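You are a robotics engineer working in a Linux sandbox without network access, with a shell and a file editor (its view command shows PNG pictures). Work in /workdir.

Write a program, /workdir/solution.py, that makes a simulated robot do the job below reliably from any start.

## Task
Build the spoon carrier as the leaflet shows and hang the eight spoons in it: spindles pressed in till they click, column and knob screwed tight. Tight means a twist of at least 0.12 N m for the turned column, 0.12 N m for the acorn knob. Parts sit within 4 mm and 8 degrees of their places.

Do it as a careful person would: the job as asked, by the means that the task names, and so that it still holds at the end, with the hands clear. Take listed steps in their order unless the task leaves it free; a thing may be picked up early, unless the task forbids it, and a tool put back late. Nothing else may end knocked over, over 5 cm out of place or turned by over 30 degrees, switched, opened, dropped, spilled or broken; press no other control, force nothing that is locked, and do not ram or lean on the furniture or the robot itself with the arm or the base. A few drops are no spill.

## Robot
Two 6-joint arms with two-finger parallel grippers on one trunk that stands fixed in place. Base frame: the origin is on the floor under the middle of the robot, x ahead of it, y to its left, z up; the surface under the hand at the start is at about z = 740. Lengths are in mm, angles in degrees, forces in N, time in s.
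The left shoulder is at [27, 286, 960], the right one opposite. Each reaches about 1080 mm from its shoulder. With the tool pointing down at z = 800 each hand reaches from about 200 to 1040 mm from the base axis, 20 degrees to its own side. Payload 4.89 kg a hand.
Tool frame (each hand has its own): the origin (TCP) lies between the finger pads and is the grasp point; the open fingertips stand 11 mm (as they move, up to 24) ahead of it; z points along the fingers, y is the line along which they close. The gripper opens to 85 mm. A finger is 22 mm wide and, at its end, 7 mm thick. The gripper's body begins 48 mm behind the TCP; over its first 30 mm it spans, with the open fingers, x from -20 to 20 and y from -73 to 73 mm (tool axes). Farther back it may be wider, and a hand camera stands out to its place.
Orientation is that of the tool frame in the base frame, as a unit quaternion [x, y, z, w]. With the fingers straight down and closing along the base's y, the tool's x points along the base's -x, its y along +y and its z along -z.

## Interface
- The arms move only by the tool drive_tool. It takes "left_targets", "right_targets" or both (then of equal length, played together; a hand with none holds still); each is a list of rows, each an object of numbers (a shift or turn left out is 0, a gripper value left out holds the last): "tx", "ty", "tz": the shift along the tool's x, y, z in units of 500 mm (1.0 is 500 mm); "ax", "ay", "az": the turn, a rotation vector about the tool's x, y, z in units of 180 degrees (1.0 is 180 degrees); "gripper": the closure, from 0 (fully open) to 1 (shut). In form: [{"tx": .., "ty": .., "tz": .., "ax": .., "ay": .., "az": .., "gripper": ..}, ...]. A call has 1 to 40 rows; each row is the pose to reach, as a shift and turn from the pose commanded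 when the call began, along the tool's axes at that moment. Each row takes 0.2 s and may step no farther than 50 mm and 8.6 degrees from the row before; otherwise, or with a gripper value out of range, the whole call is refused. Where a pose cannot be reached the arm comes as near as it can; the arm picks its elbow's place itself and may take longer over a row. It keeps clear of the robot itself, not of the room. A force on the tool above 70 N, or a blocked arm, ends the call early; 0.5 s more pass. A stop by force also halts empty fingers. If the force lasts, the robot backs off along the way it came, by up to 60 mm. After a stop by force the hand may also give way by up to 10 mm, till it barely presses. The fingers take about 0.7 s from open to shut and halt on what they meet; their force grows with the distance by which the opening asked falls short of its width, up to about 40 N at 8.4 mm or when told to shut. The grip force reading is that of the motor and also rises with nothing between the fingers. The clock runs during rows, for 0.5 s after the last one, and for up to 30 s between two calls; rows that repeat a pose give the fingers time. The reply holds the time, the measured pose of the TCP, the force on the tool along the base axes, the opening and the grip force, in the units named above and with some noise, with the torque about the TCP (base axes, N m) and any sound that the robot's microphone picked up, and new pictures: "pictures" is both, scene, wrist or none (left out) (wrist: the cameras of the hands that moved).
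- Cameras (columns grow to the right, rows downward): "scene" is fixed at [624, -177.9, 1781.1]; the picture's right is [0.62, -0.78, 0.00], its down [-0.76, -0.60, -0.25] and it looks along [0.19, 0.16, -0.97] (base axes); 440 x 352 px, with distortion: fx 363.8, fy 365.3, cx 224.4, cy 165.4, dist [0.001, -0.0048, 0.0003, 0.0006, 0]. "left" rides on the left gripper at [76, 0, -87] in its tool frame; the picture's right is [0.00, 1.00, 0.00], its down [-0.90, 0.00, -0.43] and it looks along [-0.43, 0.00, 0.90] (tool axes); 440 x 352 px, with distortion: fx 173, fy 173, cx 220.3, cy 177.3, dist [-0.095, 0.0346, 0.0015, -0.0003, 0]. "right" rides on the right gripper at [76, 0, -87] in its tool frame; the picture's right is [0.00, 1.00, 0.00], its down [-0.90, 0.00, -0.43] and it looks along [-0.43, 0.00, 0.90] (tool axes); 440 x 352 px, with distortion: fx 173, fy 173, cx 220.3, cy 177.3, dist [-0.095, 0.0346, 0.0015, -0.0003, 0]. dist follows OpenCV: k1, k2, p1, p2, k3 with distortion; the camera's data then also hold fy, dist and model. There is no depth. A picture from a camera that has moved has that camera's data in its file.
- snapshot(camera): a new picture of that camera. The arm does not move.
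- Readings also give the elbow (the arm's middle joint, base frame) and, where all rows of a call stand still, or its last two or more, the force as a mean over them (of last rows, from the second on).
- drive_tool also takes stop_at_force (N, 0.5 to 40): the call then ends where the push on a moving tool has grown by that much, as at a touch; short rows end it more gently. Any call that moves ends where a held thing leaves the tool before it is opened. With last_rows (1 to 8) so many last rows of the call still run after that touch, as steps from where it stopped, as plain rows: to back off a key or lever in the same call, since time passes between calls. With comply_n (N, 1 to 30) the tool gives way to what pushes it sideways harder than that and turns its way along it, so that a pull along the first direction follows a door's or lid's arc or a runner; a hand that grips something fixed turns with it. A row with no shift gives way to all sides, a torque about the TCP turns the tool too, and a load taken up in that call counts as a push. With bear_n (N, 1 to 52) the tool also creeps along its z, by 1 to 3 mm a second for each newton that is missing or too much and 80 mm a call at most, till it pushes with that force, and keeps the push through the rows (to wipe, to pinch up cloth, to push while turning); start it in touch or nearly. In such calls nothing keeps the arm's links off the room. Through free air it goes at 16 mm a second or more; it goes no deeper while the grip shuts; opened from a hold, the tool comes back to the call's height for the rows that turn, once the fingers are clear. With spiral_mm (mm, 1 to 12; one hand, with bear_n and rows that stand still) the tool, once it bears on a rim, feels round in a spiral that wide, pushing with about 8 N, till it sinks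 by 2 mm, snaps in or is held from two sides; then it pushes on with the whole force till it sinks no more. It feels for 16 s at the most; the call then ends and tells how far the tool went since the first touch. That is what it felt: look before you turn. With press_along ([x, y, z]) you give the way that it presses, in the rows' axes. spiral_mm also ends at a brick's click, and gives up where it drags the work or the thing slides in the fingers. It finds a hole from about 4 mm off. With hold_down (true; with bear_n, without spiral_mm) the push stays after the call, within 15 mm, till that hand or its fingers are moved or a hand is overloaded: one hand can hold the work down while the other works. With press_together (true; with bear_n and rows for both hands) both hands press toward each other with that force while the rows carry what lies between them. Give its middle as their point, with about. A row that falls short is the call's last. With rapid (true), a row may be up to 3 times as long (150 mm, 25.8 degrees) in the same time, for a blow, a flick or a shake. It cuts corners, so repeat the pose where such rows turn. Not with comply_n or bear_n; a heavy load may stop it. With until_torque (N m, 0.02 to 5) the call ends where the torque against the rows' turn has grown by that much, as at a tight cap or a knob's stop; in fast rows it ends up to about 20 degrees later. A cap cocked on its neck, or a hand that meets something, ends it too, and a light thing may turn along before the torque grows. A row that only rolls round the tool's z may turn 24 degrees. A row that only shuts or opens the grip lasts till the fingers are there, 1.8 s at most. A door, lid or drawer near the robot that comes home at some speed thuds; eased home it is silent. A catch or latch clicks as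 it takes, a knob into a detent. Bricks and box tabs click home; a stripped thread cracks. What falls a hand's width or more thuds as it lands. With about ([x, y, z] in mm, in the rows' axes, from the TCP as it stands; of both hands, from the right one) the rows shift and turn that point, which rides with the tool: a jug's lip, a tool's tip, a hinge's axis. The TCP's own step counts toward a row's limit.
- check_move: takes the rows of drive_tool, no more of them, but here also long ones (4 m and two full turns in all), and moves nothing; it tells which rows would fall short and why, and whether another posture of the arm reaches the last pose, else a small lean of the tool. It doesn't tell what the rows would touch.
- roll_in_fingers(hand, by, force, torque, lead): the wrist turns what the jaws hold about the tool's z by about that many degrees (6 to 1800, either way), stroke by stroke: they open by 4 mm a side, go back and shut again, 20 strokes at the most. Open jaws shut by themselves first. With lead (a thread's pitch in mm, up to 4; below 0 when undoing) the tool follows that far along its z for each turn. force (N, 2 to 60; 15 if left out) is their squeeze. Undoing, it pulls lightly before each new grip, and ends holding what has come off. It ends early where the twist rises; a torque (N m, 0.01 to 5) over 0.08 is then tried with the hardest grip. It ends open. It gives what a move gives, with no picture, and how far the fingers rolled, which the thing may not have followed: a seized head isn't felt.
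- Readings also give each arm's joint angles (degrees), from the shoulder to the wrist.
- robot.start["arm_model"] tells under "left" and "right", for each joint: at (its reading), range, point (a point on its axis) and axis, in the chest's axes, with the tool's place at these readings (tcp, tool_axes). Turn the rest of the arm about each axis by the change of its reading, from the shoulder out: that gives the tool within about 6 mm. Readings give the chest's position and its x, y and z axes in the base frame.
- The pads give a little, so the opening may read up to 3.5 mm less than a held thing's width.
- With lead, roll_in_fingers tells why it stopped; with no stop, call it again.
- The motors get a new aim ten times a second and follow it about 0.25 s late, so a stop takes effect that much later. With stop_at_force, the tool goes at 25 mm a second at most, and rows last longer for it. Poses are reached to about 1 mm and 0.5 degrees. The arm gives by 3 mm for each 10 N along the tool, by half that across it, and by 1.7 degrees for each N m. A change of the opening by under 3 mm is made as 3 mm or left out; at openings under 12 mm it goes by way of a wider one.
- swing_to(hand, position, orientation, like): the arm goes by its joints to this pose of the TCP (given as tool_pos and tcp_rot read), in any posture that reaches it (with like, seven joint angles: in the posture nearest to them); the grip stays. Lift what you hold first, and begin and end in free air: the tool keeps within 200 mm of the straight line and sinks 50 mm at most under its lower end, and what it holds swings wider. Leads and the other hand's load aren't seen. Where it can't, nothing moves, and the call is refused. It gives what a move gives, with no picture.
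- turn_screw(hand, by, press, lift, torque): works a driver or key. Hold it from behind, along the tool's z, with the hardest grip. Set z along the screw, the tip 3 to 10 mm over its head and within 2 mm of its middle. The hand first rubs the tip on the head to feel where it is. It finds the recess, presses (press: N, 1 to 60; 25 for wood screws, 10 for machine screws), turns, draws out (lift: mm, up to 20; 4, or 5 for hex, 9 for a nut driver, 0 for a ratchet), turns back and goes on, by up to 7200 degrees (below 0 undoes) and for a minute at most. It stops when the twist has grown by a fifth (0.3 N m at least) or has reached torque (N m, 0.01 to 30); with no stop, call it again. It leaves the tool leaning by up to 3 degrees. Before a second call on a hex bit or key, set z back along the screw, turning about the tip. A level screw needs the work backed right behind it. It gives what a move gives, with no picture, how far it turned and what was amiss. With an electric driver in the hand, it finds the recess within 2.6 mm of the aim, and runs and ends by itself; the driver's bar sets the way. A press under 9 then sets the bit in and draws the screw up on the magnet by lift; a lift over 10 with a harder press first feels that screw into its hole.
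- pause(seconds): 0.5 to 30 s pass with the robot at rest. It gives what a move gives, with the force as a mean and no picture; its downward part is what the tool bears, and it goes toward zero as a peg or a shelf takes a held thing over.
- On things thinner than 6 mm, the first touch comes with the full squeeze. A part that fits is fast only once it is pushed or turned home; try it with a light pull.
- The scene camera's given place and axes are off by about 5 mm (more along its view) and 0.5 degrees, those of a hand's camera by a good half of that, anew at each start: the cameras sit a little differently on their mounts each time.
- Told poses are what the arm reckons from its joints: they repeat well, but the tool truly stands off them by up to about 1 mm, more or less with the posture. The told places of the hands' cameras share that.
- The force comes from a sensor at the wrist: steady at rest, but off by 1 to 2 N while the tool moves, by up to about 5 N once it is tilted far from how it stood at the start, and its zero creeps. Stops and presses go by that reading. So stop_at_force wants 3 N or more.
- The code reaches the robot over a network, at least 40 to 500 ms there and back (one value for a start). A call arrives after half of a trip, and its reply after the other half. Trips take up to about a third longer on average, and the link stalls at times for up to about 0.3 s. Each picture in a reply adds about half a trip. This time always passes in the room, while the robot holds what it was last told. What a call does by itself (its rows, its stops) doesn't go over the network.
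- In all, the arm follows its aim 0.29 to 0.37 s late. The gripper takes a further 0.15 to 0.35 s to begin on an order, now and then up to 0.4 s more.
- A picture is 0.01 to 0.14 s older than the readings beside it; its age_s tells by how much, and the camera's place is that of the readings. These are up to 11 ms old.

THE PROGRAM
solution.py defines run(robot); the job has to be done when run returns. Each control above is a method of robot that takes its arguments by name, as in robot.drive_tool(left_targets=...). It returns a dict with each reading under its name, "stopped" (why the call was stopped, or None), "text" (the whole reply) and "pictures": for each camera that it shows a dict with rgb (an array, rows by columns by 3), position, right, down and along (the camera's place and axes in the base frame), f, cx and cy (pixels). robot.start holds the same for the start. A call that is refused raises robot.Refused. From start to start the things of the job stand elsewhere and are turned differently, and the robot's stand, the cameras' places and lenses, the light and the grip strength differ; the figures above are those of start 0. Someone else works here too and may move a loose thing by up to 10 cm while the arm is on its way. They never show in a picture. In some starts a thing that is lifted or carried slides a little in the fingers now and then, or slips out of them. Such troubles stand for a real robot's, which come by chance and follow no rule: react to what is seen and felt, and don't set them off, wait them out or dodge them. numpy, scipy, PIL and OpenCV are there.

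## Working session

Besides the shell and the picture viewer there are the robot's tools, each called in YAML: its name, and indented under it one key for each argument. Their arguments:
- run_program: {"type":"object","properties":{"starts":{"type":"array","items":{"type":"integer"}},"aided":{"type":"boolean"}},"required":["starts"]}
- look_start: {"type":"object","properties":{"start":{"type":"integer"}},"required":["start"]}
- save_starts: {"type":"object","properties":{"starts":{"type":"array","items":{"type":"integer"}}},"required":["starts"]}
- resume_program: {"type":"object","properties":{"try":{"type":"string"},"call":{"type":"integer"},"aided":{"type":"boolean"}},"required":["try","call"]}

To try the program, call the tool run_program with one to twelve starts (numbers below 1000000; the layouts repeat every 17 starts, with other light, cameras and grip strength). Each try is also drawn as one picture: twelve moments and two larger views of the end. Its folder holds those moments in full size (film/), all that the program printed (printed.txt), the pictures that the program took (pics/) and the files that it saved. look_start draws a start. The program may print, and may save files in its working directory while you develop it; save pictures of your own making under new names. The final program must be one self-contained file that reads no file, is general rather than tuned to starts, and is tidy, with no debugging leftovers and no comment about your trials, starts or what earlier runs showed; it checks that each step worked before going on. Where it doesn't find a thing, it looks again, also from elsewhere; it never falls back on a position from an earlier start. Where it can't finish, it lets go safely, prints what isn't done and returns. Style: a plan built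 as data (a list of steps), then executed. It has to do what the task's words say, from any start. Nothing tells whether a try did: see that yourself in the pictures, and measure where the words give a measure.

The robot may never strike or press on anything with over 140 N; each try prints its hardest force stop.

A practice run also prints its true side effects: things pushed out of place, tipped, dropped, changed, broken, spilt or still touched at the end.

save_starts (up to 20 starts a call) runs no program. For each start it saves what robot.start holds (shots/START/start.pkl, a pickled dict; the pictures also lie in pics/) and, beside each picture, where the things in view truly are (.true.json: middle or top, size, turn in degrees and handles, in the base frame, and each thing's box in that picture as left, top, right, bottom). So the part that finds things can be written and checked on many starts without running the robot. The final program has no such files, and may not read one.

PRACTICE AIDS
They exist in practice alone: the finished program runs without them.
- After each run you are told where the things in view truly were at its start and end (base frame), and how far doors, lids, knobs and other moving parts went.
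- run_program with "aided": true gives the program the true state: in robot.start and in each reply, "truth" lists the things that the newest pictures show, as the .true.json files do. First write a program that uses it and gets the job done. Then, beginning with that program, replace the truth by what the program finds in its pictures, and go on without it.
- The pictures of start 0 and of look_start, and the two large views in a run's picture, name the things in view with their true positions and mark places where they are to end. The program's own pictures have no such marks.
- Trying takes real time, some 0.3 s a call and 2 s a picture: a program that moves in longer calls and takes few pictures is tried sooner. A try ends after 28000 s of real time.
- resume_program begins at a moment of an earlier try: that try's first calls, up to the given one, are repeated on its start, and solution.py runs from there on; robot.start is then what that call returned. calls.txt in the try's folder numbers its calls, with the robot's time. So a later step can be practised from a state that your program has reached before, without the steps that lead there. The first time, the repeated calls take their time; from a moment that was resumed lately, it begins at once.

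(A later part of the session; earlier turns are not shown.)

run_program:
  starts: [51,52,53,54,56,57,59,60,61,64,66,67]
  aided: true

```text
start 51: the program ran to its end; ended at 758 s after 318 calls; force stops 0; side effects: none; picture: runs/027_start51/film.png
truly, at the start (base frame, mm): round foot middle [889.0, -42.0, 766.0], turned -79.0 degrees; slotted wheel middle [749.0, 339.0, 751.0], turned -71.0 degrees; small wheel middle [715.0, 21.0, 751.0], turned -55.0 degrees; boxwood spoon middle [831.0, -181.0, 829.0], turned -101.0 degrees; boxwood spoon middle [820.0, -236.0, 829.0], turned -101.0 degrees; boxwood spoon middle [809.0, -291.0, 829.0], turned -101.0 degrees; boxwood spoon middle [798.0, -346.0, 829.0], turned -101.0 degrees; boxwood spoon middle [885.0, -192.0, 829.0], turned -101.0 degrees; boxwood spoon middle [875.0, -247.0, 829.0], turned -101.0 degrees; boxwood spoon middle [864.0, -302.0, 829.0], turned -101.0 degrees; boxwood spoon middle [853.0, -357.0, 829.0], turned -101.0 degrees; turned column middle [987.0, 207.0, 755.0], turned 155.0 degrees; acorn knob middle [976.0, -257.0, 753.0], turned -86.0 degrees; turned spindle middle [913.0, 300.0, 781.0], turned -98.0 degrees; turned spindle middle [907.0, 262.0, 781.0], turned -98.0 degrees; turned spindle middle [902.0, 224.0, 781.0], turned -98.0 degrees
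truly, at the end (base frame, mm): round foot middle [693.0, -15.0, 766.0], turned -79.0 degrees; slotted wheel middle [694.0, -16.0, 865.0], turned -44.0 degrees; small wheel middle [697.0, -275.0, 751.0], turned -90.0 degrees; boxwood spoon middle [831.0, -181.0, 829.0], turned -101.0 degrees; boxwood spoon middle [820.0, -236.0, 829.0], turned -101.0 degrees; boxwood spoon middle [809.0, -291.0, 829.0], turned -101.0 degrees; boxwood spoon middle [798.0, -346.0, 829.0], turned -101.0 degrees; boxwood spoon middle [885.0, -192.0, 829.0], turned -101.0 degrees; boxwood spoon middle [875.0, -247.0, 829.0], turned -101.0 degrees; boxwood spoon middle [864.0, -302.0, 829.0], turned -101.0 degrees; boxwood spoon middle [853.0, -357.0, 829.0], turned -101.0 degrees; turned column middle [693.0, -15.0, 865.0], turned 142.0 degrees; acorn knob middle [976.0, -257.0, 753.0], turned -86.0 degrees; turned spindle middle [731.0, 1.0, 890.0], turned -46.0 degrees; turned spindle middle [710.0, -53.0, 890.0], turned 120.0 degrees; turned spindle middle [679.0, -54.0, 890.0], turned -103.0 degrees
While trying to press in spindle 1: the left arm didn't arrive: None.
While trying to press in spindle 2: the left arm didn't arrive: None.
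While trying to press in spindle 3: the left arm didn't arrive: None.
While trying to press in spindle 4: the left arm didn't arrive: None.
While trying to press in spindle 5: the left arm didn't arrive: None.
While trying to press in spindle 6: the left arm didn't arrive: None.
While trying to press in spindle 7: the spindle didn't click.
While trying to press in spindle 7: the spindle didn't click.
While trying to press in spindle 7: the spindle didn't click.
While trying to press in spindle 7: the spindle didn't click.
While trying to press in spindle 7: the spindle didn't click.
While trying to press in spindle 7: the spindle didn't click.
NOT DONE press in spindle 7

start 52: the program ran to its end; ended at 1328 s after 535 calls; force stops 0; side effects: sc finial on the floor; picture: runs/027_start52/film.png
truly, at the start (base frame, mm): round foot middle [844.0, -57.0, 766.0], turned 92.0 degrees; slotted wheel middle [726.0, 386.0, 751.0], turned 88.0 degrees; small wheel middle [694.0, 228.0, 751.0], turned -87.0 degrees; boxwood spoon middle [771.0, -227.0, 829.0], turned -89.0 degrees; boxwood spoon middle [773.0, -283.0, 829.0], turned -89.0 degrees; boxwood spoon middle [774.0, -339.0, 829.0], turned -89.0 degrees; boxwood spoon middle [776.0, -395.0, 829.0], turned -89.0 degrees; boxwood spoon middle [827.0, -226.0, 829.0], turned -89.0 degrees; boxwood spoon middle [829.0, -282.0, 829.0], turned -89.0 degrees; boxwood spoon middle [830.0, -338.0, 829.0], turned -89.0 degrees; boxwood spoon middle [832.0, -394.0, 829.0], turned -89.0 degrees; turned column middle [925.0, 119.0, 755.0], turned -171.0 degrees; acorn knob middle [976.0, -137.0, 753.0], turned 142.0 degrees; turned spindle middle [914.0, 298.0, 781.0], turned -117.0 degrees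; turned spindle middle [897.0, 264.0, 781.0], turned -117.0 degrees; turned spindle middle [879.0, 230.0, 781.0], turned -117.0 degrees
truly, at the end (base frame, mm): round foot middle [702.0, -17.0, 766.0], turned 69.0 degrees; slotted wheel middle [702.0, -18.0, 865.0], turned 137.0 degrees; small wheel middle [702.0, -17.0, 927.0], turned -133.0 degrees; boxwood spoon middle [771.0, -227.0, 829.0], turned -89.0 degrees; boxwood spoon middle [773.0, -283.0, 829.0], turned -89.0 degrees; boxwood spoon middle [774.0, -339.0, 829.0], turned -89.0 degrees; boxwood spoon middle [776.0, -395.0, 829.0], turned -89.0 degrees; boxwood spoon middle [827.0, -226.0, 829.0], turned -89.0 degrees; boxwood spoon middle [829.0, -282.0, 829.0], turned -89.0 degrees; boxwood spoon middle [830.0, -338.0, 829.0], turned -89.0 degrees; boxwood spoon middle [832.0, -394.0, 829.0], turned -89.0 degrees; turned column middle [702.0, -17.0, 865.0], turned 43.0 degrees; turned spindle middle [739.0, -1.0, 890.0], turned -59.0 degrees; turned spindle middle [718.0, -55.0, 890.0], turned 121.0 degrees; turned spindle middle [687.0, -56.0, 890.0], turned -87.0 degrees; turned spindle middle [740.0, -32.0, 890.0], turned -165.0 degrees
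While trying to slide the slotted wheel onto the column: the slotted wheel didn't go into its place.
While trying to press in spindle 1: the left arm didn't arrive: None.
While trying to press in spindle 2: the left arm didn't arrive: None.
While trying to press in spindle 3: the left arm didn't arrive: None.
While trying to press in spindle 4: the left arm didn't arrive: None.
While trying to press in spindle 5: the left arm didn't arrive: None.
While trying to press in spindle 6: the left arm didn't arrive: None.
While trying to press in spindle 7: the left arm didn't arrive: None.
While trying to press in spindle 8: the left arm didn't arrive: None.
While trying to screw the knob tight: the fingers didn't close properly on the knob.
While trying to screw the knob tight: the fingers didn't close properly on the knob.
While trying to screw the knob tight: the fingers didn't close properly on the knob.
While trying to screw the knob tight: the fingers didn't close properly on the knob.
While trying to screw the knob tight: the fingers didn't close properly on the knob.
While trying to screw the knob tight: the fingers didn't close properly on the knob.
NOT DONE screw the knob tight

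start 53: the program ran to its end; ended at 763 s after 280 calls; force stops 0; side effects: none; picture: runs/027_start53/film.png
truly, at the start (base frame, mm): round foot middle [712.0, -194.0, 766.0], turned -174.0 degrees; slotted wheel middle [718.0, 458.0, 751.0], turned -168.0 degrees; small wheel middle [860.0, 64.0, 751.0], turned -31.0 degrees; boxwood spoon middle [843.0, -113.0, 829.0], turned -71.0 degrees; boxwood spoon middle [861.0, -166.0, 829.0], turned -71.0 degrees; boxwood spoon middle [879.0, -219.0, 829.0], turned -71.0 degrees; boxwood spoon middle [897.0, -272.0, 829.0], turned -71.0 degrees; boxwood spoon middle [896.0, -95.0, 829.0], turned -71.0 degrees; boxwood spoon middle [914.0, -148.0, 829.0], turned -71.0 degrees; boxwood spoon middle [932.0, -201.0, 829.0], turned -71.0 degrees; boxwood spoon middle [950.0, -254.0, 829.0], turned -71.0 degrees; turned column middle [643.0, 275.0, 755.0], turned 71.0 degrees; acorn knob middle [737.0, 163.0, 753.0], turned 75.0 degrees; turned spindle middle [862.0, 377.0, 781.0], turned -93.0 degrees; turned spindle middle [860.0, 339.0, 781.0], turned -93.0 degrees; turned spindle middle [858.0, 301.0, 781.0], turned -93.0 degrees
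truly, at the end (base frame, mm): round foot middle [693.0, 25.0, 766.0], turned -161.0 degrees; slotted wheel middle [693.0, 24.0, 865.0], turned 83.0 degrees; small wheel middle [860.0, 64.0, 751.0], turned -31.0 degrees; boxwood spoon middle [843.0, -113.0, 829.0], turned -71.0 degrees; boxwood spoon middle [861.0, -166.0, 829.0], turned -71.0 degrees; boxwood spoon middle [879.0, -219.0, 829.0], turned -71.0 degrees; boxwood spoon middle [897.0, -272.0, 829.0], turned -71.0 degrees; boxwood spoon middle [896.0, -95.0, 829.0], turned -71.0 degrees; boxwood spoon middle [914.0, -148.0, 829.0], turned -71.0 degrees; boxwood spoon middle [932.0, -201.0, 829.0], turned -71.0 degrees; boxwood spoon middle [950.0, -254.0, 829.0], turned -71.0 degrees; turned column middle [693.0, 25.0, 865.0], turned 151.0 degrees; acorn knob middle [737.0, 163.0, 753.0], turned 75.0 degrees; turned spindle middle [704.0, -15.0, 890.0], turned 111.0 degrees; turned spindle middle [654.0, 13.0, 890.0], turned -157.0 degrees; turned spindle middle [859.0, 301.0, 781.0], turned -93.0 degrees
While trying to press in spindle 1: the left arm didn't arrive: None.
While trying to press in spindle 2: the left arm didn't arrive: None.
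While trying to press in spindle 3: the left arm didn't arrive: None.
While trying to press in spindle 4: the left arm didn't arrive: None.
While trying to press in spindle 5: the left arm didn't arrive: None.
While trying to press in spindle 6: the left arm didn't arrive: None.
While trying to press in spindle 7: the left arm didn't arrive: None.
While trying to press in spindle 7: the left arm didn't arrive: None.
While trying to press in spindle 7: the left arm didn't arrive: None.
While trying to press in spindle 7: the left arm didn't arrive: None.
While trying to press in spindle 7: the left arm didn't arrive: None.
While trying to press in spindle 7: the left arm didn't arrive: None.
NOT DONE press in spindle 7

start 54: the program ran to its end; ended at 621 s after 260 calls; force stops 0; side effects: none; picture: runs/027_start54/film.png
truly, at the start (base frame, mm): round foot middle [899.0, -79.0, 766.0], turned -172.0 degrees; slotted wheel middle [720.0, 287.0, 751.0], turned 171.0 degrees; small wheel middle [704.0, 13.0, 751.0], turned -11.0 degrees; boxwood spoon middle [907.0, -222.0, 829.0], turned -101.0 degrees; boxwood spoon middle [896.0, -277.0, 829.0], turned -101.0 degrees; boxwood spoon middle [885.0, -332.0, 829.0], turned -101.0 degrees; boxwood spoon middle [874.0, -387.0, 829.0], turned -101.0 degrees; boxwood spoon middle [962.0, -233.0, 829.0], turned -101.0 degrees; boxwood spoon middle [951.0, -288.0, 829.0], turned -101.0 degrees; boxwood spoon middle [940.0, -343.0, 829.0], turned -101.0 degrees; boxwood spoon middle [928.0, -398.0, 829.0], turned -101.0 degrees; turned column middle [1019.0, 22.0, 755.0], turned -76.0 degrees; acorn knob middle [706.0, -172.0, 753.0], turned -148.0 degrees; turned spindle middle [859.0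, 233.0, 781.0], turned -92.0 degrees; turned spindle middle [858.0, 195.0, 781.0], turned -92.0 degrees; turned spindle middle [856.0, 157.0, 781.0], turned -92.0 degrees
truly, at the end (base frame, mm): round foot middle [691.0, -17.0, 766.0], turned -172.0 degrees; slotted wheel middle [691.0, -16.0, 865.0], turned -127.0 degrees; small wheel middle [769.0, -275.0, 751.0], turned -46.0 degrees; boxwood spoon middle [907.0, -222.0, 829.0], turned -101.0 degrees; boxwood spoon middle [896.0, -277.0, 829.0], turned -101.0 degrees; boxwood spoon middle [885.0, -332.0, 829.0], turned -101.0 degrees; boxwood spoon middle [874.0, -387.0, 829.0], turned -101.0 degrees; boxwood spoon middle [962.0, -233.0, 829.0], turned -101.0 degrees; boxwood spoon middle [951.0, -288.0, 829.0], turned -101.0 degrees; boxwood spoon middle [940.0, -343.0, 829.0], turned -101.0 degrees; boxwood spoon middle [928.0, -398.0, 829.0], turned -101.0 degrees; turned column middle [691.0, -17.0, 865.0], turned 128.0 degrees; acorn knob middle [706.0, -172.0, 753.0], turned -148.0 degrees; turned spindle middle [730.0, -27.0, 890.0], turned -67.0 degrees; turned spindle middle [726.0, 4.0, 890.0], turned -22.0 degrees; turned spindle middle [712.0, -52.0, 890.0], turned -143.0 degrees
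While trying to press in spindle 1: the left arm didn't arrive: None.
While trying to press in spindle 2: the left arm didn't arrive: None.
While trying to press in spindle 3: the left arm didn't arrive: None.
While trying to press in spindle 4: the left arm didn't arrive: None.
While trying to press in spindle 4: the left arm didn't arrive: None.
While trying to press in spindle 4: the left arm didn't arrive: None.
While trying to press in spindle 4: the left arm didn't arrive: None.
While trying to press in spindle 4: the left arm didn't arrive: None.
While trying to press in spindle 4: the left arm didn't arrive: None.
NOT DONE press in spindle 4

start 56: the program ran to its end; ended at 1308 s after 248 calls; force stops 0; side effects: none; picture: runs/027_start56/film.png
truly, at the start (base frame, mm): round foot middle [927.0, -17.0, 766.0], turned -26.0 degrees; slotted wheel middle [745.0, 382.0, 751.0], turned -99.0 degrees; small wheel middle [763.0, 3.0, 751.0], turned -169.0 degrees; boxwood spoon middle [742.0, -187.0, 829.0], turned -63.0 degrees; boxwood spoon middle [767.0, -237.0, 829.0], turned -63.0 degrees; boxwood spoon middle [792.0, -287.0, 829.0], turned -63.0 degrees; boxwood spoon middle [817.0, -337.0, 829.0], turned -63.0 degrees; boxwood spoon middle [792.0, -162.0, 829.0], turned -63.0 degrees; boxwood spoon middle [817.0, -212.0, 829.0], turned -63.0 degrees; boxwood spoon middle [842.0, -262.0, 829.0], turned -63.0 degrees; boxwood spoon middle [867.0, -312.0, 829.0], turned -63.0 degrees; turned column middle [912.0, 408.0, 755.0], turned 81.0 degrees; acorn knob middle [724.0, 228.0, 753.0], turned 84.0 degrees; turned spindle middle [873.0, 275.0, 781.0], turned -99.0 degrees; turned spindle middle [867.0, 238.0, 781.0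], turned -99.0 degrees; turned spindle middle [861.0, 200.0, 781.0], turned -99.0 degrees
truly, at the end (base frame, mm): round foot middle [686.0, 21.0, 766.0], turned -50.0 degrees; slotted wheel middle [745.0, 382.0, 751.0], turned -99.0 degrees; small wheel middle [697.0, -325.0, 751.0], turned -180.0 degrees; boxwood spoon middle [742.0, -187.0, 829.0], turned -63.0 degrees; boxwood spoon middle [767.0, -237.0, 829.0], turned -63.0 degrees; boxwood spoon middle [792.0, -287.0, 829.0], turned -63.0 degrees; boxwood spoon middle [817.0, -337.0, 829.0], turned -63.0 degrees; boxwood spoon middle [792.0, -162.0, 829.0], turned -63.0 degrees; boxwood spoon middle [817.0, -212.0, 829.0], turned -63.0 degrees; boxwood spoon middle [842.0, -262.0, 829.0], turned -63.0 degrees; boxwood spoon middle [867.0, -312.0, 829.0], turned -63.0 degrees; turned column middle [686.0, 21.0, 865.0], turned 88.0 degrees; acorn knob middle [724.0, 228.0, 753.0], turned 84.0 degrees; turned spindle middle [873.0, 275.0, 781.0], turned -99.0 degrees; turned spindle middle [867.0, 238.0, 781.0], turned -99.0 degrees; turned spindle middle [861.0, 200.0, 781.0], turned -99.0 degrees
While trying to screw the column tight onto the foot: the column didn't get tight.
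While trying to screw the column tight onto the foot: the column didn't get tight.
While trying to screw the column tight onto the foot: the column didn't get tight.
While trying to screw the column tight onto the foot: the column didn't get tight.
While trying to screw the column tight onto the foot: the column didn't get tight.
While trying to screw the column tight onto the foot: the column didn't get tight.
NOT DONE screw the column tight onto the foot

start 57: the program ran to its end; ended at 1471 s after 343 calls; force stops 0; side effects: none; picture: runs/027_start57/film.png
truly, at the start (base frame, mm): round foot middle [910.0, -124.0, 766.0], turned 107.0 degrees; slotted wheel middle [734.0, 329.0, 751.0], turned 16.0 degrees; small wheel middle [734.0, -14.0, 751.0], turned -142.0 degrees; boxwood spoon middle [895.0, -269.0, 829.0], turned -104.0 degrees; boxwood spoon middle [882.0, -323.0, 829.0], turned -104.0 degrees; boxwood spoon middle [869.0, -378.0, 829.0], turned -104.0 degrees; boxwood spoon middle [856.0, -432.0, 829.0], turned -104.0 degrees; boxwood spoon middle [950.0, -282.0, 829.0], turned -104.0 degrees; boxwood spoon middle [936.0, -336.0, 829.0], turned -104.0 degrees; boxwood spoon middle [923.0, -391.0, 829.0], turned -104.0 degrees; boxwood spoon middle [910.0, -445.0, 829.0], turned -104.0 degrees; turned column middle [1006.0, 6.0, 755.0], turned 50.0 degrees; acorn knob middle [678.0, -404.0, 753.0], turned 133.0 degrees; turned spindle middle [877.0, 190.0, 781.0], turned -89.0 degrees; turned spindle middle [877.0, 152.0, 781.0], turned -89.0 degrees; turned spindle middle [878.0, 114.0, 781.0], turned -89.0 degrees
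truly, at the end (base frame, mm): round foot middle [690.0, -23.0, 766.0], turned -11.0 degrees; slotted wheel middle [734.0, 329.0, 751.0], turned 16.0 degrees; small wheel middle [772.0, -275.0, 751.0], turned 179.0 degrees; boxwood spoon middle [895.0, -269.0, 829.0], turned -104.0 degrees; boxwood spoon middle [882.0, -323.0, 829.0], turned -104.0 degrees; boxwood spoon middle [869.0, -378.0, 829.0], turned -104.0 degrees; boxwood spoon middle [856.0, -432.0, 829.0], turned -104.0 degrees; boxwood spoon middle [950.0, -282.0, 829.0], turned -104.0 degrees; boxwood spoon middle [936.0, -336.0, 829.0], turned -104.0 degrees; boxwood spoon middle [923.0, -391.0, 829.0], turned -104.0 degrees; boxwood spoon middle [910.0, -445.0, 829.0], turned -104.0 degrees; turned column middle [690.0, -23.0, 865.0], turned 59.0 degrees; acorn knob middle [678.0, -404.0, 753.0], turned 133.0 degrees; turned spindle middle [877.0, 190.0, 781.0], turned -89.0 degrees; turned spindle middle [877.0, 152.0, 781.0], turned -89.0 degrees; turned spindle middle [878.0, 114.0, 781.0], turned -89.0 degrees
While trying to screw the column tight onto the foot: the column didn't get tight.
While trying to screw the column tight onto the foot: the column didn't get tight.
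While trying to screw the column tight onto the foot: the column didn't get tight.
While trying to screw the column tight onto the foot: the column didn't get tight.
While trying to screw the column tight onto the foot: the column didn't get tight.
While trying to screw the column tight onto the foot: the column didn't get tight.
NOT DONE screw the column tight onto the foot

start 59: the program ran to its end; ended at 669 s after 290 calls; force stops 0; side effects: none; picture: runs/027_start59/film.png
truly, at the start (base frame, mm): round foot middle [947.0, 19.0, 766.0], turned -78.0 degrees; slotted wheel middle [717.0, 314.0, 751.0], turned 153.0 degrees; small wheel middle [715.0, 41.0, 751.0], turned 37.0 degrees; boxwood spoon middle [776.0, -198.0, 829.0], turned -71.0 degrees; boxwood spoon middle [794.0, -251.0, 829.0], turned -71.0 degrees; boxwood spoon middle [812.0, -304.0, 829.0], turned -71.0 degrees; boxwood spoon middle [830.0, -357.0, 829.0], turned -71.0 degrees; boxwood spoon middle [829.0, -179.0, 829.0], turned -71.0 degrees; boxwood spoon middle [847.0, -232.0, 829.0], turned -71.0 degrees; boxwood spoon middle [865.0, -285.0, 829.0], turned -71.0 degrees; boxwood spoon middle [883.0, -338.0, 829.0], turned -71.0 degrees; turned column middle [1004.0, 239.0, 755.0], turned -24.0 degrees; acorn knob middle [737.0, -75.0, 753.0], turned -42.0 degrees; turned spindle middle [903.0, 264.0, 781.0], turned -94.0 degrees; turned spindle middle [901.0, 227.0, 781.0], turned -94.0 degrees; turned spindle middle [899.0, 189.0, 781.0], turned -94.0 degrees
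truly, at the end (base frame, mm): round foot middle [688.0, 54.0, 766.0], turned -37.0 degrees; slotted wheel middle [688.0, 55.0, 865.0], turned 56.0 degrees; small wheel middle [695.0, -275.0, 751.0], turned 0.0 degrees; boxwood spoon middle [776.0, -198.0, 829.0], turned -71.0 degrees; boxwood spoon middle [794.0, -251.0, 829.0], turned -71.0 degrees; boxwood spoon middle [812.0, -304.0, 829.0], turned -71.0 degrees; boxwood spoon middle [830.0, -357.0, 829.0], turned -71.0 degrees; boxwood spoon middle [829.0, -179.0, 829.0], turned -71.0 degrees; boxwood spoon middle [847.0, -232.0, 829.0], turned -71.0 degrees; boxwood spoon middle [865.0, -285.0, 829.0], turned -71.0 degrees; boxwood spoon middle [883.0, -338.0, 829.0], turned -71.0 degrees; turned column middle [688.0, 54.0, 865.0], turned -6.0 degrees; acorn knob middle [737.0, -75.0, 753.0], turned -42.0 degrees; turned spindle middle [680.0, 15.0, 890.0], turned -105.0 degrees; turned spindle middle [901.0, 226.0, 781.0], turned -94.0 degrees; turned spindle middle [710.0, 21.0, 890.0], turned -141.0 degrees
While trying to set the foot where both hands reach it: the right arm didn't arrive: None.
While trying to screw the column tight onto the foot: the column slipped out of the fingers.
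While trying to press in spindle 1: the left arm didn't arrive: None.
While trying to press in spindle 2: the left arm didn't arrive: None.
While trying to press in spindle 3: the left arm didn't arrive: None.
While trying to press in spindle 4: the left arm didn't arrive: None.
While trying to press in spindle 4: the left arm didn't arrive: None.
While trying to press in spindle 4: the left arm didn't arrive: None.
While trying to press in spindle 4: the left arm didn't arrive: None.
While trying to press in spindle 4: the left arm didn't arrive: None.
While trying to press in spindle 4: the left arm didn't arrive: None.
NOT DONE press in spindle 4

start 60: the program ran to its end; ended at 1575 s after 440 calls; force stops 0; side effects: none; picture: runs/027_start60/film.png
truly, at the start (base frame, mm): round foot middle [965.0, 71.0, 766.0], turned 75.0 degrees; slotted wheel middle [744.0, 456.0, 751.0], turned 20.0 degrees; small wheel middle [715.0, 216.0, 751.0], turned -52.0 degrees; boxwood spoon middle [777.0, -81.0, 829.0], turned -93.0 degrees; boxwood spoon middle [774.0, -137.0, 829.0], turned -93.0 degrees; boxwood spoon middle [771.0, -193.0, 829.0], turned -93.0 degrees; boxwood spoon middle [768.0, -248.0, 829.0], turned -93.0 degrees; boxwood spoon middle [833.0, -84.0, 829.0], turned -93.0 degrees; boxwood spoon middle [830.0, -140.0, 829.0], turned -93.0 degrees; boxwood spoon middle [827.0, -196.0, 829.0], turned -93.0 degrees; boxwood spoon middle [824.0, -252.0, 829.0], turned -93.0 degrees; turned column middle [769.0, 145.0, 755.0], turned 67.0 degrees; acorn knob middle [922.0, -169.0, 753.0], turned 87.0 degrees; turned spindle middle [898.0, 319.0, 781.0], turned -84.0 degrees; turned spindle middle [902.0, 281.0, 781.0],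 turned -84.0 degrees; turned spindle middle [906.0, 243.0, 781.0], turned -84.0 degrees
truly, at the end (base frame, mm): round foot middle [694.0, 88.0, 766.0], turned 24.0 degrees; slotted wheel middle [695.0, 88.0, 865.0], turned 5.0 degrees; small wheel middle [715.0, 216.0, 751.0], turned -52.0 degrees; boxwood spoon middle [777.0, -81.0, 829.0], turned -93.0 degrees; boxwood spoon middle [774.0, -137.0, 829.0], turned -93.0 degrees; boxwood spoon middle [771.0, -193.0, 829.0], turned -93.0 degrees; boxwood spoon middle [768.0, -248.0, 829.0], turned -93.0 degrees; boxwood spoon middle [833.0, -84.0, 829.0], turned -93.0 degrees; boxwood spoon middle [830.0, -140.0, 829.0], turned -93.0 degrees; boxwood spoon middle [827.0, -196.0, 829.0], turned -93.0 degrees; boxwood spoon middle [824.0, -252.0, 829.0], turned -93.0 degrees; turned column middle [694.0, 88.0, 865.0], turned 156.0 degrees; acorn knob middle [922.0, -169.0, 753.0], turned 87.0 degrees; turned spindle middle [734.0, 76.0, 890.0], turned -73.0 degrees; turned spindle middle [683.0, 49.0, 890.0], turned -53.0 degrees; turned spindle middle [714.0, 52.0, 890.0], turned -158.0 degrees
While trying to screw the column tight onto the foot: the column didn't get tight.
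While trying to screw the column tight onto the foot: the column didn't get tight.
While trying to screw the column tight onto the foot: the column didn't get tight.
While trying to screw the column tight onto the foot: the column didn't get tight.
While trying to press in spindle 1: the left arm didn't arrive: None.
While trying to press in spindle 2: the left arm didn't arrive: None.
While trying to press in spindle 3: the left arm didn't arrive: None.
While trying to press in spindle 4: the left arm didn't arrive: None.
While trying to press in spindle 5: the left arm didn't arrive: None.
While trying to press in spindle 6: the left arm didn't arrive: None.
While trying to press in spindle 7: the left arm didn't arrive: None.
While trying to press in spindle 8: the left arm didn't arrive: None.
While trying to press in spindle 8: the left arm didn't arrive: None.
While trying to press in spindle 8: the left arm didn't arrive: None.
While trying to press in spindle 8: the left arm didn't arrive: None.
While trying to press in spindle 8: the left arm didn't arrive: None.
While trying to press in spindle 8: the left arm didn't arrive: None.
NOT DONE press in spindle 8

start 61: the program ran to its end; ended at 1181 s after 630 calls; force stops 0; side effects: none; picture: runs/027_start61/film.png
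truly, at the start (base frame, mm): round foot middle [984.0, 77.0, 766.0], turned 92.0 degrees; slotted wheel middle [706.0, 317.0, 751.0], turned -34.0 degrees; small wheel middle [772.0, 79.0, 751.0], turned 94.0 degrees; boxwood spoon middle [860.0, -134.0, 829.0], turned -113.0 degrees; boxwood spoon middle [838.0, -186.0, 829.0], turned -113.0 degrees; boxwood spoon middle [816.0, -237.0, 829.0], turned -113.0 degrees; boxwood spoon middle [794.0, -289.0, 829.0], turned -113.0 degrees; boxwood spoon middle [912.0, -156.0, 829.0], turned -113.0 degrees; boxwood spoon middle [890.0, -208.0, 829.0], turned -113.0 degrees; boxwood spoon middle [868.0, -259.0, 829.0], turned -113.0 degrees; boxwood spoon middle [846.0, -311.0, 829.0], turned -113.0 degrees; turned column middle [1016.0, 288.0, 770.0], turned -70.0 degrees; acorn knob middle [709.0, -126.0, 753.0], turned -157.0 degrees; turned spindle middle [878.0, 334.0, 781.0], turned -91.0 degrees; turned spindle middle [878.0, 296.0, 781.0], turned -91.0 degrees; turned spindle middle [877.0, 258.0, 781.0], turned -91.0 degrees
truly, at the end (base frame, mm): round foot middle [696.0, 11.0, 766.0], turned 73.0 degrees; slotted wheel middle [747.0, 274.0, 751.0], turned -46.0 degrees; small wheel middle [693.0, -275.0, 751.0], turned 90.0 degrees; boxwood spoon middle [860.0, -134.0, 829.0], turned -113.0 degrees; boxwood spoon middle [838.0, -186.0, 829.0], turned -113.0 degrees; boxwood spoon middle [816.0, -237.0, 829.0], turned -113.0 degrees; boxwood spoon middle [794.0, -289.0, 829.0], turned -113.0 degrees; boxwood spoon middle [912.0, -156.0, 829.0], turned -113.0 degrees; boxwood spoon middle [890.0, -208.0, 829.0], turned -113.0 degrees; boxwood spoon middle [868.0, -259.0, 829.0], turned -113.0 degrees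; boxwood spoon middle [846.0, -311.0, 829.0], turned -113.0 degrees; turned column middle [696.0, 11.0, 865.0], turned 167.0 degrees; acorn knob middle [709.0, -126.0, 753.0], turned -157.0 degrees; turned spindle middle [878.0, 334.0, 781.0], turned -91.0 degrees; turned spindle middle [878.0, 296.0, 781.0], turned -91.0 degrees; turned spindle middle [877.0, 258.0, 781.0], turned -91.0 degrees
While trying to slide the slotted wheel onto the column: the slotted wheel didn't go into its place.
While trying to slide the slotted wheel onto the column: the slotted wheel didn't go into its place.
While trying to slide the slotted wheel onto the column: the slotted wheel didn't go into its place.
While trying to slide the slotted wheel onto the column: the slotted wheel didn't go into its place.
While trying to slide the slotted wheel onto the column: the slotted wheel didn't go into its place.
While trying to slide the slotted wheel onto the column: the slotted wheel didn't go into its place.
NOT DONE slide the slotted wheel onto the column

start 64: the program ran to its end; ended at 756 s after 301 calls; force stops 0; side effects: none; picture: runs/027_start64/film.png
truly, at the start (base frame, mm): round foot middle [776.0, 86.0, 766.0], turned 96.0 degrees; slotted wheel middle [703.0, 564.0, 751.0], turned 155.0 degrees; small wheel middle [751.0, 260.0, 751.0], turned 154.0 degrees; boxwood spoon middle [800.0, -111.0, 829.0], turned -72.0 degrees; boxwood spoon middle [818.0, -164.0, 829.0], turned -72.0 degrees; boxwood spoon middle [835.0, -217.0, 829.0], turned -72.0 degrees; boxwood spoon middle [853.0, -271.0, 829.0], turned -72.0 degrees; boxwood spoon middle [853.0, -93.0, 829.0], turned -72.0 degrees; boxwood spoon middle [871.0, -147.0, 829.0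], turned -72.0 degrees; boxwood spoon middle [888.0, -200.0, 829.0], turned -72.0 degrees; boxwood spoon middle [906.0, -253.0, 829.0], turned -72.0 degrees; turned column middle [909.0, 482.0, 761.0], turned 30.0 degrees; acorn knob middle [925.0, 23.0, 753.0], turned -54.0 degrees; turned spindle middle [884.0, 358.0, 781.0], turned -96.0 degrees; turned spindle middle [880.0, 320.0, 781.0], turned -96.0 degrees; turned spindle middle [876.0, 282.0, 781.0], turned -96.0 degrees
truly, at the end (base frame, mm): round foot middle [693.0, 56.0, 766.0], turned 95.0 degrees; slotted wheel middle [693.0, 56.0, 865.0], turned 43.0 degrees; small wheel middle [751.0, 260.0, 751.0], turned 154.0 degrees; boxwood spoon middle [800.0, -111.0, 829.0], turned -72.0 degrees; boxwood spoon middle [818.0, -164.0, 829.0], turned -72.0 degrees; boxwood spoon middle [835.0, -217.0, 829.0], turned -72.0 degrees; boxwood spoon middle [853.0, -271.0, 829.0], turned -72.0 degrees; boxwood spoon middle [853.0, -93.0, 829.0], turned -72.0 degrees; boxwood spoon middle [871.0, -147.0, 829.0], turned -72.0 degrees; boxwood spoon middle [888.0, -200.0, 829.0], turned -72.0 degrees; boxwood spoon middle [906.0, -253.0, 829.0], turned -72.0 degrees; turned column middle [693.0, 56.0, 865.0], turned -48.0 degrees; acorn knob middle [925.0, 23.0, 753.0], turned -54.0 degrees; turned spindle middle [707.0, 17.0, 890.0], turned 116.0 degrees; turned spindle middle [654.0, 41.0, 890.0], turned -152.0 degrees; turned spindle middle [876.0, 282.0, 781.0], turned -96.0 degrees
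While trying to screw the column tight onto the foot: the column isn't where it was.
While trying to press in spindle 1: the left arm didn't arrive: None.
While trying to press in spindle 2: the left arm didn't arrive: None.
While trying to press in spindle 3: the left arm didn't arrive: None.
While trying to press in spindle 4: the left arm didn't arrive: None.
While trying to press in spindle 5: the left arm didn't arrive: None.
While trying to press in spindle 6: the left arm didn't arrive: None.
While trying to press in spindle 7: the left arm didn't arrive: None.
While trying to press in spindle 7: the left arm didn't arrive: None.
While trying to press in spindle 7: the left arm didn't arrive: None.
While trying to press in spindle 7: the left arm didn't arrive: None.
While trying to press in spindle 7: the left arm didn't arrive: None.
While trying to press in spindle 7: the left arm didn't arrive: None.
NOT DONE press in spindle 7

start 66: the program ran to its end; ended at 1256 s after 553 calls; force stops 0; side effects: none; picture: runs/027_start66/film.png
truly, at the start (base frame, mm): round foot middle [904.0, 106.0, 766.0], turned 3.0 degrees; slotted wheel middle [708.0, 500.0, 751.0], turned -173.0 degrees; small wheel middle [700.0, 116.0, 751.0], turned -159.0 degrees; boxwood spoon middle [880.0, -47.0, 829.0], turned -107.0 degrees; boxwood spoon middle [864.0, -101.0, 829.0], turned -107.0 degrees; boxwood spoon middle [848.0, -154.0, 829.0], turned -107.0 degrees; boxwood spoon middle [831.0, -208.0, 829.0], turned -107.0 degrees; boxwood spoon middle [934.0, -63.0, 829.0], turned -107.0 degrees; boxwood spoon middle [917.0, -117.0, 829.0], turned -107.0 degrees; boxwood spoon middle [901.0, -171.0, 829.0], turned -107.0 degrees; boxwood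 spoon middle [885.0, -224.0, 829.0], turned -107.0 degrees; turned column middle [706.0, 381.0, 756.0], turned -158.0 degrees; acorn knob middle [797.0, -336.0, 753.0], turned -58.0 degrees; turned spindle middle [868.0, 398.0, 781.0], turned -103.0 degrees; turned spindle middle [859.0, 361.0, 781.0], turned -103.0 degrees; turned spindle middle [851.0, 324.0, 781.0], turned -103.0 degrees
truly, at the end (base frame, mm): round foot middle [693.0, -19.0, 766.0], turned -5.0 degrees; slotted wheel middle [693.0, -19.0, 865.0], turned -134.0 degrees; small wheel middle [700.0, 116.0, 751.0], turned -159.0 degrees; boxwood spoon middle [880.0, -47.0, 829.0], turned -107.0 degrees; boxwood spoon middle [864.0, -101.0, 829.0], turned -107.0 degrees; boxwood spoon middle [848.0, -154.0, 829.0], turned -107.0 degrees; boxwood spoon middle [831.0, -208.0, 829.0], turned -107.0 degrees; boxwood spoon middle [934.0, -63.0, 829.0], turned -107.0 degrees; boxwood spoon middle [917.0, -117.0, 829.0], turned -107.0 degrees; boxwood spoon middle [901.0, -171.0, 829.0], turned -107.0 degrees; boxwood spoon middle [885.0, -224.0, 829.0], turned -107.0 degrees; turned column middle [693.0, -19.0, 865.0], turned -25.0 degrees; acorn knob middle [797.0, -336.0, 753.0], turned -58.0 degrees; turned spindle middle [709.0, -57.0, 890.0], turned 112.0 degrees; turned spindle middle [655.0, -36.0, 890.0], turned -149.0 degrees; turned spindle middle [842.0, 308.0, 791.0], turned -113.0 degrees
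While trying to press in spindle 1: the left arm didn't arrive: None.
While trying to press in spindle 2: the left arm didn't arrive: None.
While trying to press in spindle 3: the left arm didn't arrive: None.
While trying to press in spindle 4: the left arm didn't arrive: None.
While trying to press in spindle 5: the left arm didn't arrive: None.
While trying to press in spindle 6: the left arm didn't arrive: None.
While trying to press in spindle 7: the left arm didn't arrive: None.
While trying to press in spindle 8: the spindle slipped out of the fingers.
While trying to press in spindle 8: the spindle wasn't found.
While trying to press in spindle 8: the spindle wasn't found.
While trying to press in spindle 8: the spindle wasn't found.
While trying to press in spindle 8: the spindle wasn't found.
While trying to press in spindle 8: the spindle wasn't found.
NOT DONE press in spindle 8

start 67: the program ran to its end; ended at 1341 s after 230 calls; force stops 0; side effects: none; picture: runs/027_start67/film.png
truly, at the start (base frame, mm): round foot middle [715.0, -196.0, 766.0], turned -84.0 degrees; slotted wheel middle [706.0, 359.0, 751.0], turned -103.0 degrees; small wheel middle [680.0, 125.0, 751.0], turned 21.0 degrees; boxwood spoon middle [828.0, -233.0, 829.0], turned -90.0 degrees; boxwood spoon middle [828.0, -289.0, 829.0], turned -90.0 degrees; boxwood spoon middle [828.0, -345.0, 829.0], turned -90.0 degrees; boxwood spoon middle [828.0, -401.0, 829.0], turned -90.0 degrees; boxwood spoon middle [884.0, -233.0, 829.0], turned -90.0 degrees; boxwood spoon middle [884.0, -289.0, 829.0], turned -90.0 degrees; boxwood spoon middle [884.0, -345.0, 829.0], turned -90.0 degrees; boxwood spoon middle [884.0, -401.0, 829.0], turned -90.0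 degrees; turned column middle [855.0, 353.0, 771.0], turned 129.0 degrees; acorn knob middle [871.0, -120.0, 753.0], turned -69.0 degrees; turned spindle middle [888.0, 301.0, 781.0], turned -81.0 degrees; turned spindle middle [894.0, 264.0, 781.0], turned -81.0 degrees; turned spindle middle [900.0, 226.0, 781.0], turned -81.0 degrees
truly, at the end (base frame, mm): round foot middle [693.0, -16.0, 766.0], turned 169.0 degrees; slotted wheel middle [706.0, 359.0, 751.0], turned -103.0 degrees; small wheel middle [680.0, 125.0, 751.0], turned 21.0 degrees; boxwood spoon middle [828.0, -233.0, 829.0], turned -90.0 degrees; boxwood spoon middle [828.0, -289.0, 829.0], turned -90.0 degrees; boxwood spoon middle [828.0, -345.0, 829.0], turned -90.0 degrees; boxwood spoon middle [828.0, -401.0, 829.0], turned -90.0 degrees; boxwood spoon middle [884.0, -233.0, 829.0], turned -90.0 degrees; boxwood spoon middle [884.0, -289.0, 829.0], turned -90.0 degrees; boxwood spoon middle [884.0, -345.0, 829.0], turned -90.0 degrees; boxwood spoon middle [884.0, -401.0, 829.0], turned -90.0 degrees; turned column middle [693.0, -16.0, 865.0], turned -60.0 degrees; acorn knob middle [871.0, -120.0, 753.0], turned -69.0 degrees; turned spindle middle [888.0, 301.0, 781.0], turned -81.0 degrees; turned spindle middle [894.0, 264.0, 781.0], turned -81.0 degrees; turned spindle middle [900.0, 226.0, 781.0], turned -81.0 degrees
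While trying to screw the column tight onto the foot: the column didn't get tight.
While trying to screw the column tight onto the foot: the column didn't get tight.
While trying to screw the column tight onto the foot: the column didn't get tight.
While trying to screw the column tight onto the foot: the column didn't get tight.
While trying to screw the column tight onto the foot: the column didn't get tight.
While trying to screw the column tight onto the foot: the column didn't get tight.
NOT DONE screw the column tight onto the foot
```

```bash
cd /workdir; ls; wc -l src/*.py; cat build.sh mk.sh; ls runs | tail -15
```

```text
__pycache__
build.sh
cal1.py
crop.py
data.py
dev.py
dims.py
fake.py
kin.py
lib0.py
lib1.py
lib2.py
m2.py
m3.py
m4.py
meas.py
mk.sh
mont.py
pics
runs
shots
sol.py
solution.py
src
start0
t1.py
t2.py
t3.py
t4.py
t5.py
t6.py
t7.py
t8.py
tmp
tt.py
u1.py
u2.py
u3.py
u4.py
u5.py
u6.py
u7.py
vw.py
  103 src/a_base.py
   92 src/b_robot.py
  155 src/c_view.py
  226 src/d_parts.py
  125 src/e_fit.py
  270 src/f_plan.py
   98 src/g_arm.py
  350 src/h_job.py
 1419 total
cd /workdir; cat src/[a-z]_*.py > sol.py
# usage: sh mk.sh [LAST] [RESUME]
cd /workdir; sh build.sh; cat sol.py dev.py > solution.py
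echo "LAST = ${1:-99}" >> solution.py
if [ -n "$2" ]; then echo "RESUME = '$2'" >> solution.py; else echo "RESUME = None" >> solution.py; fi
python -c "import ast;ast.parse(open('solution.py').read())"
025_start43
025_start48
026_start48
027_start51
027_start52
027_start53
027_start54
027_start56
027_start57
027_start59
027_start60
027_start61
027_start64
027_start66
027_start67
```

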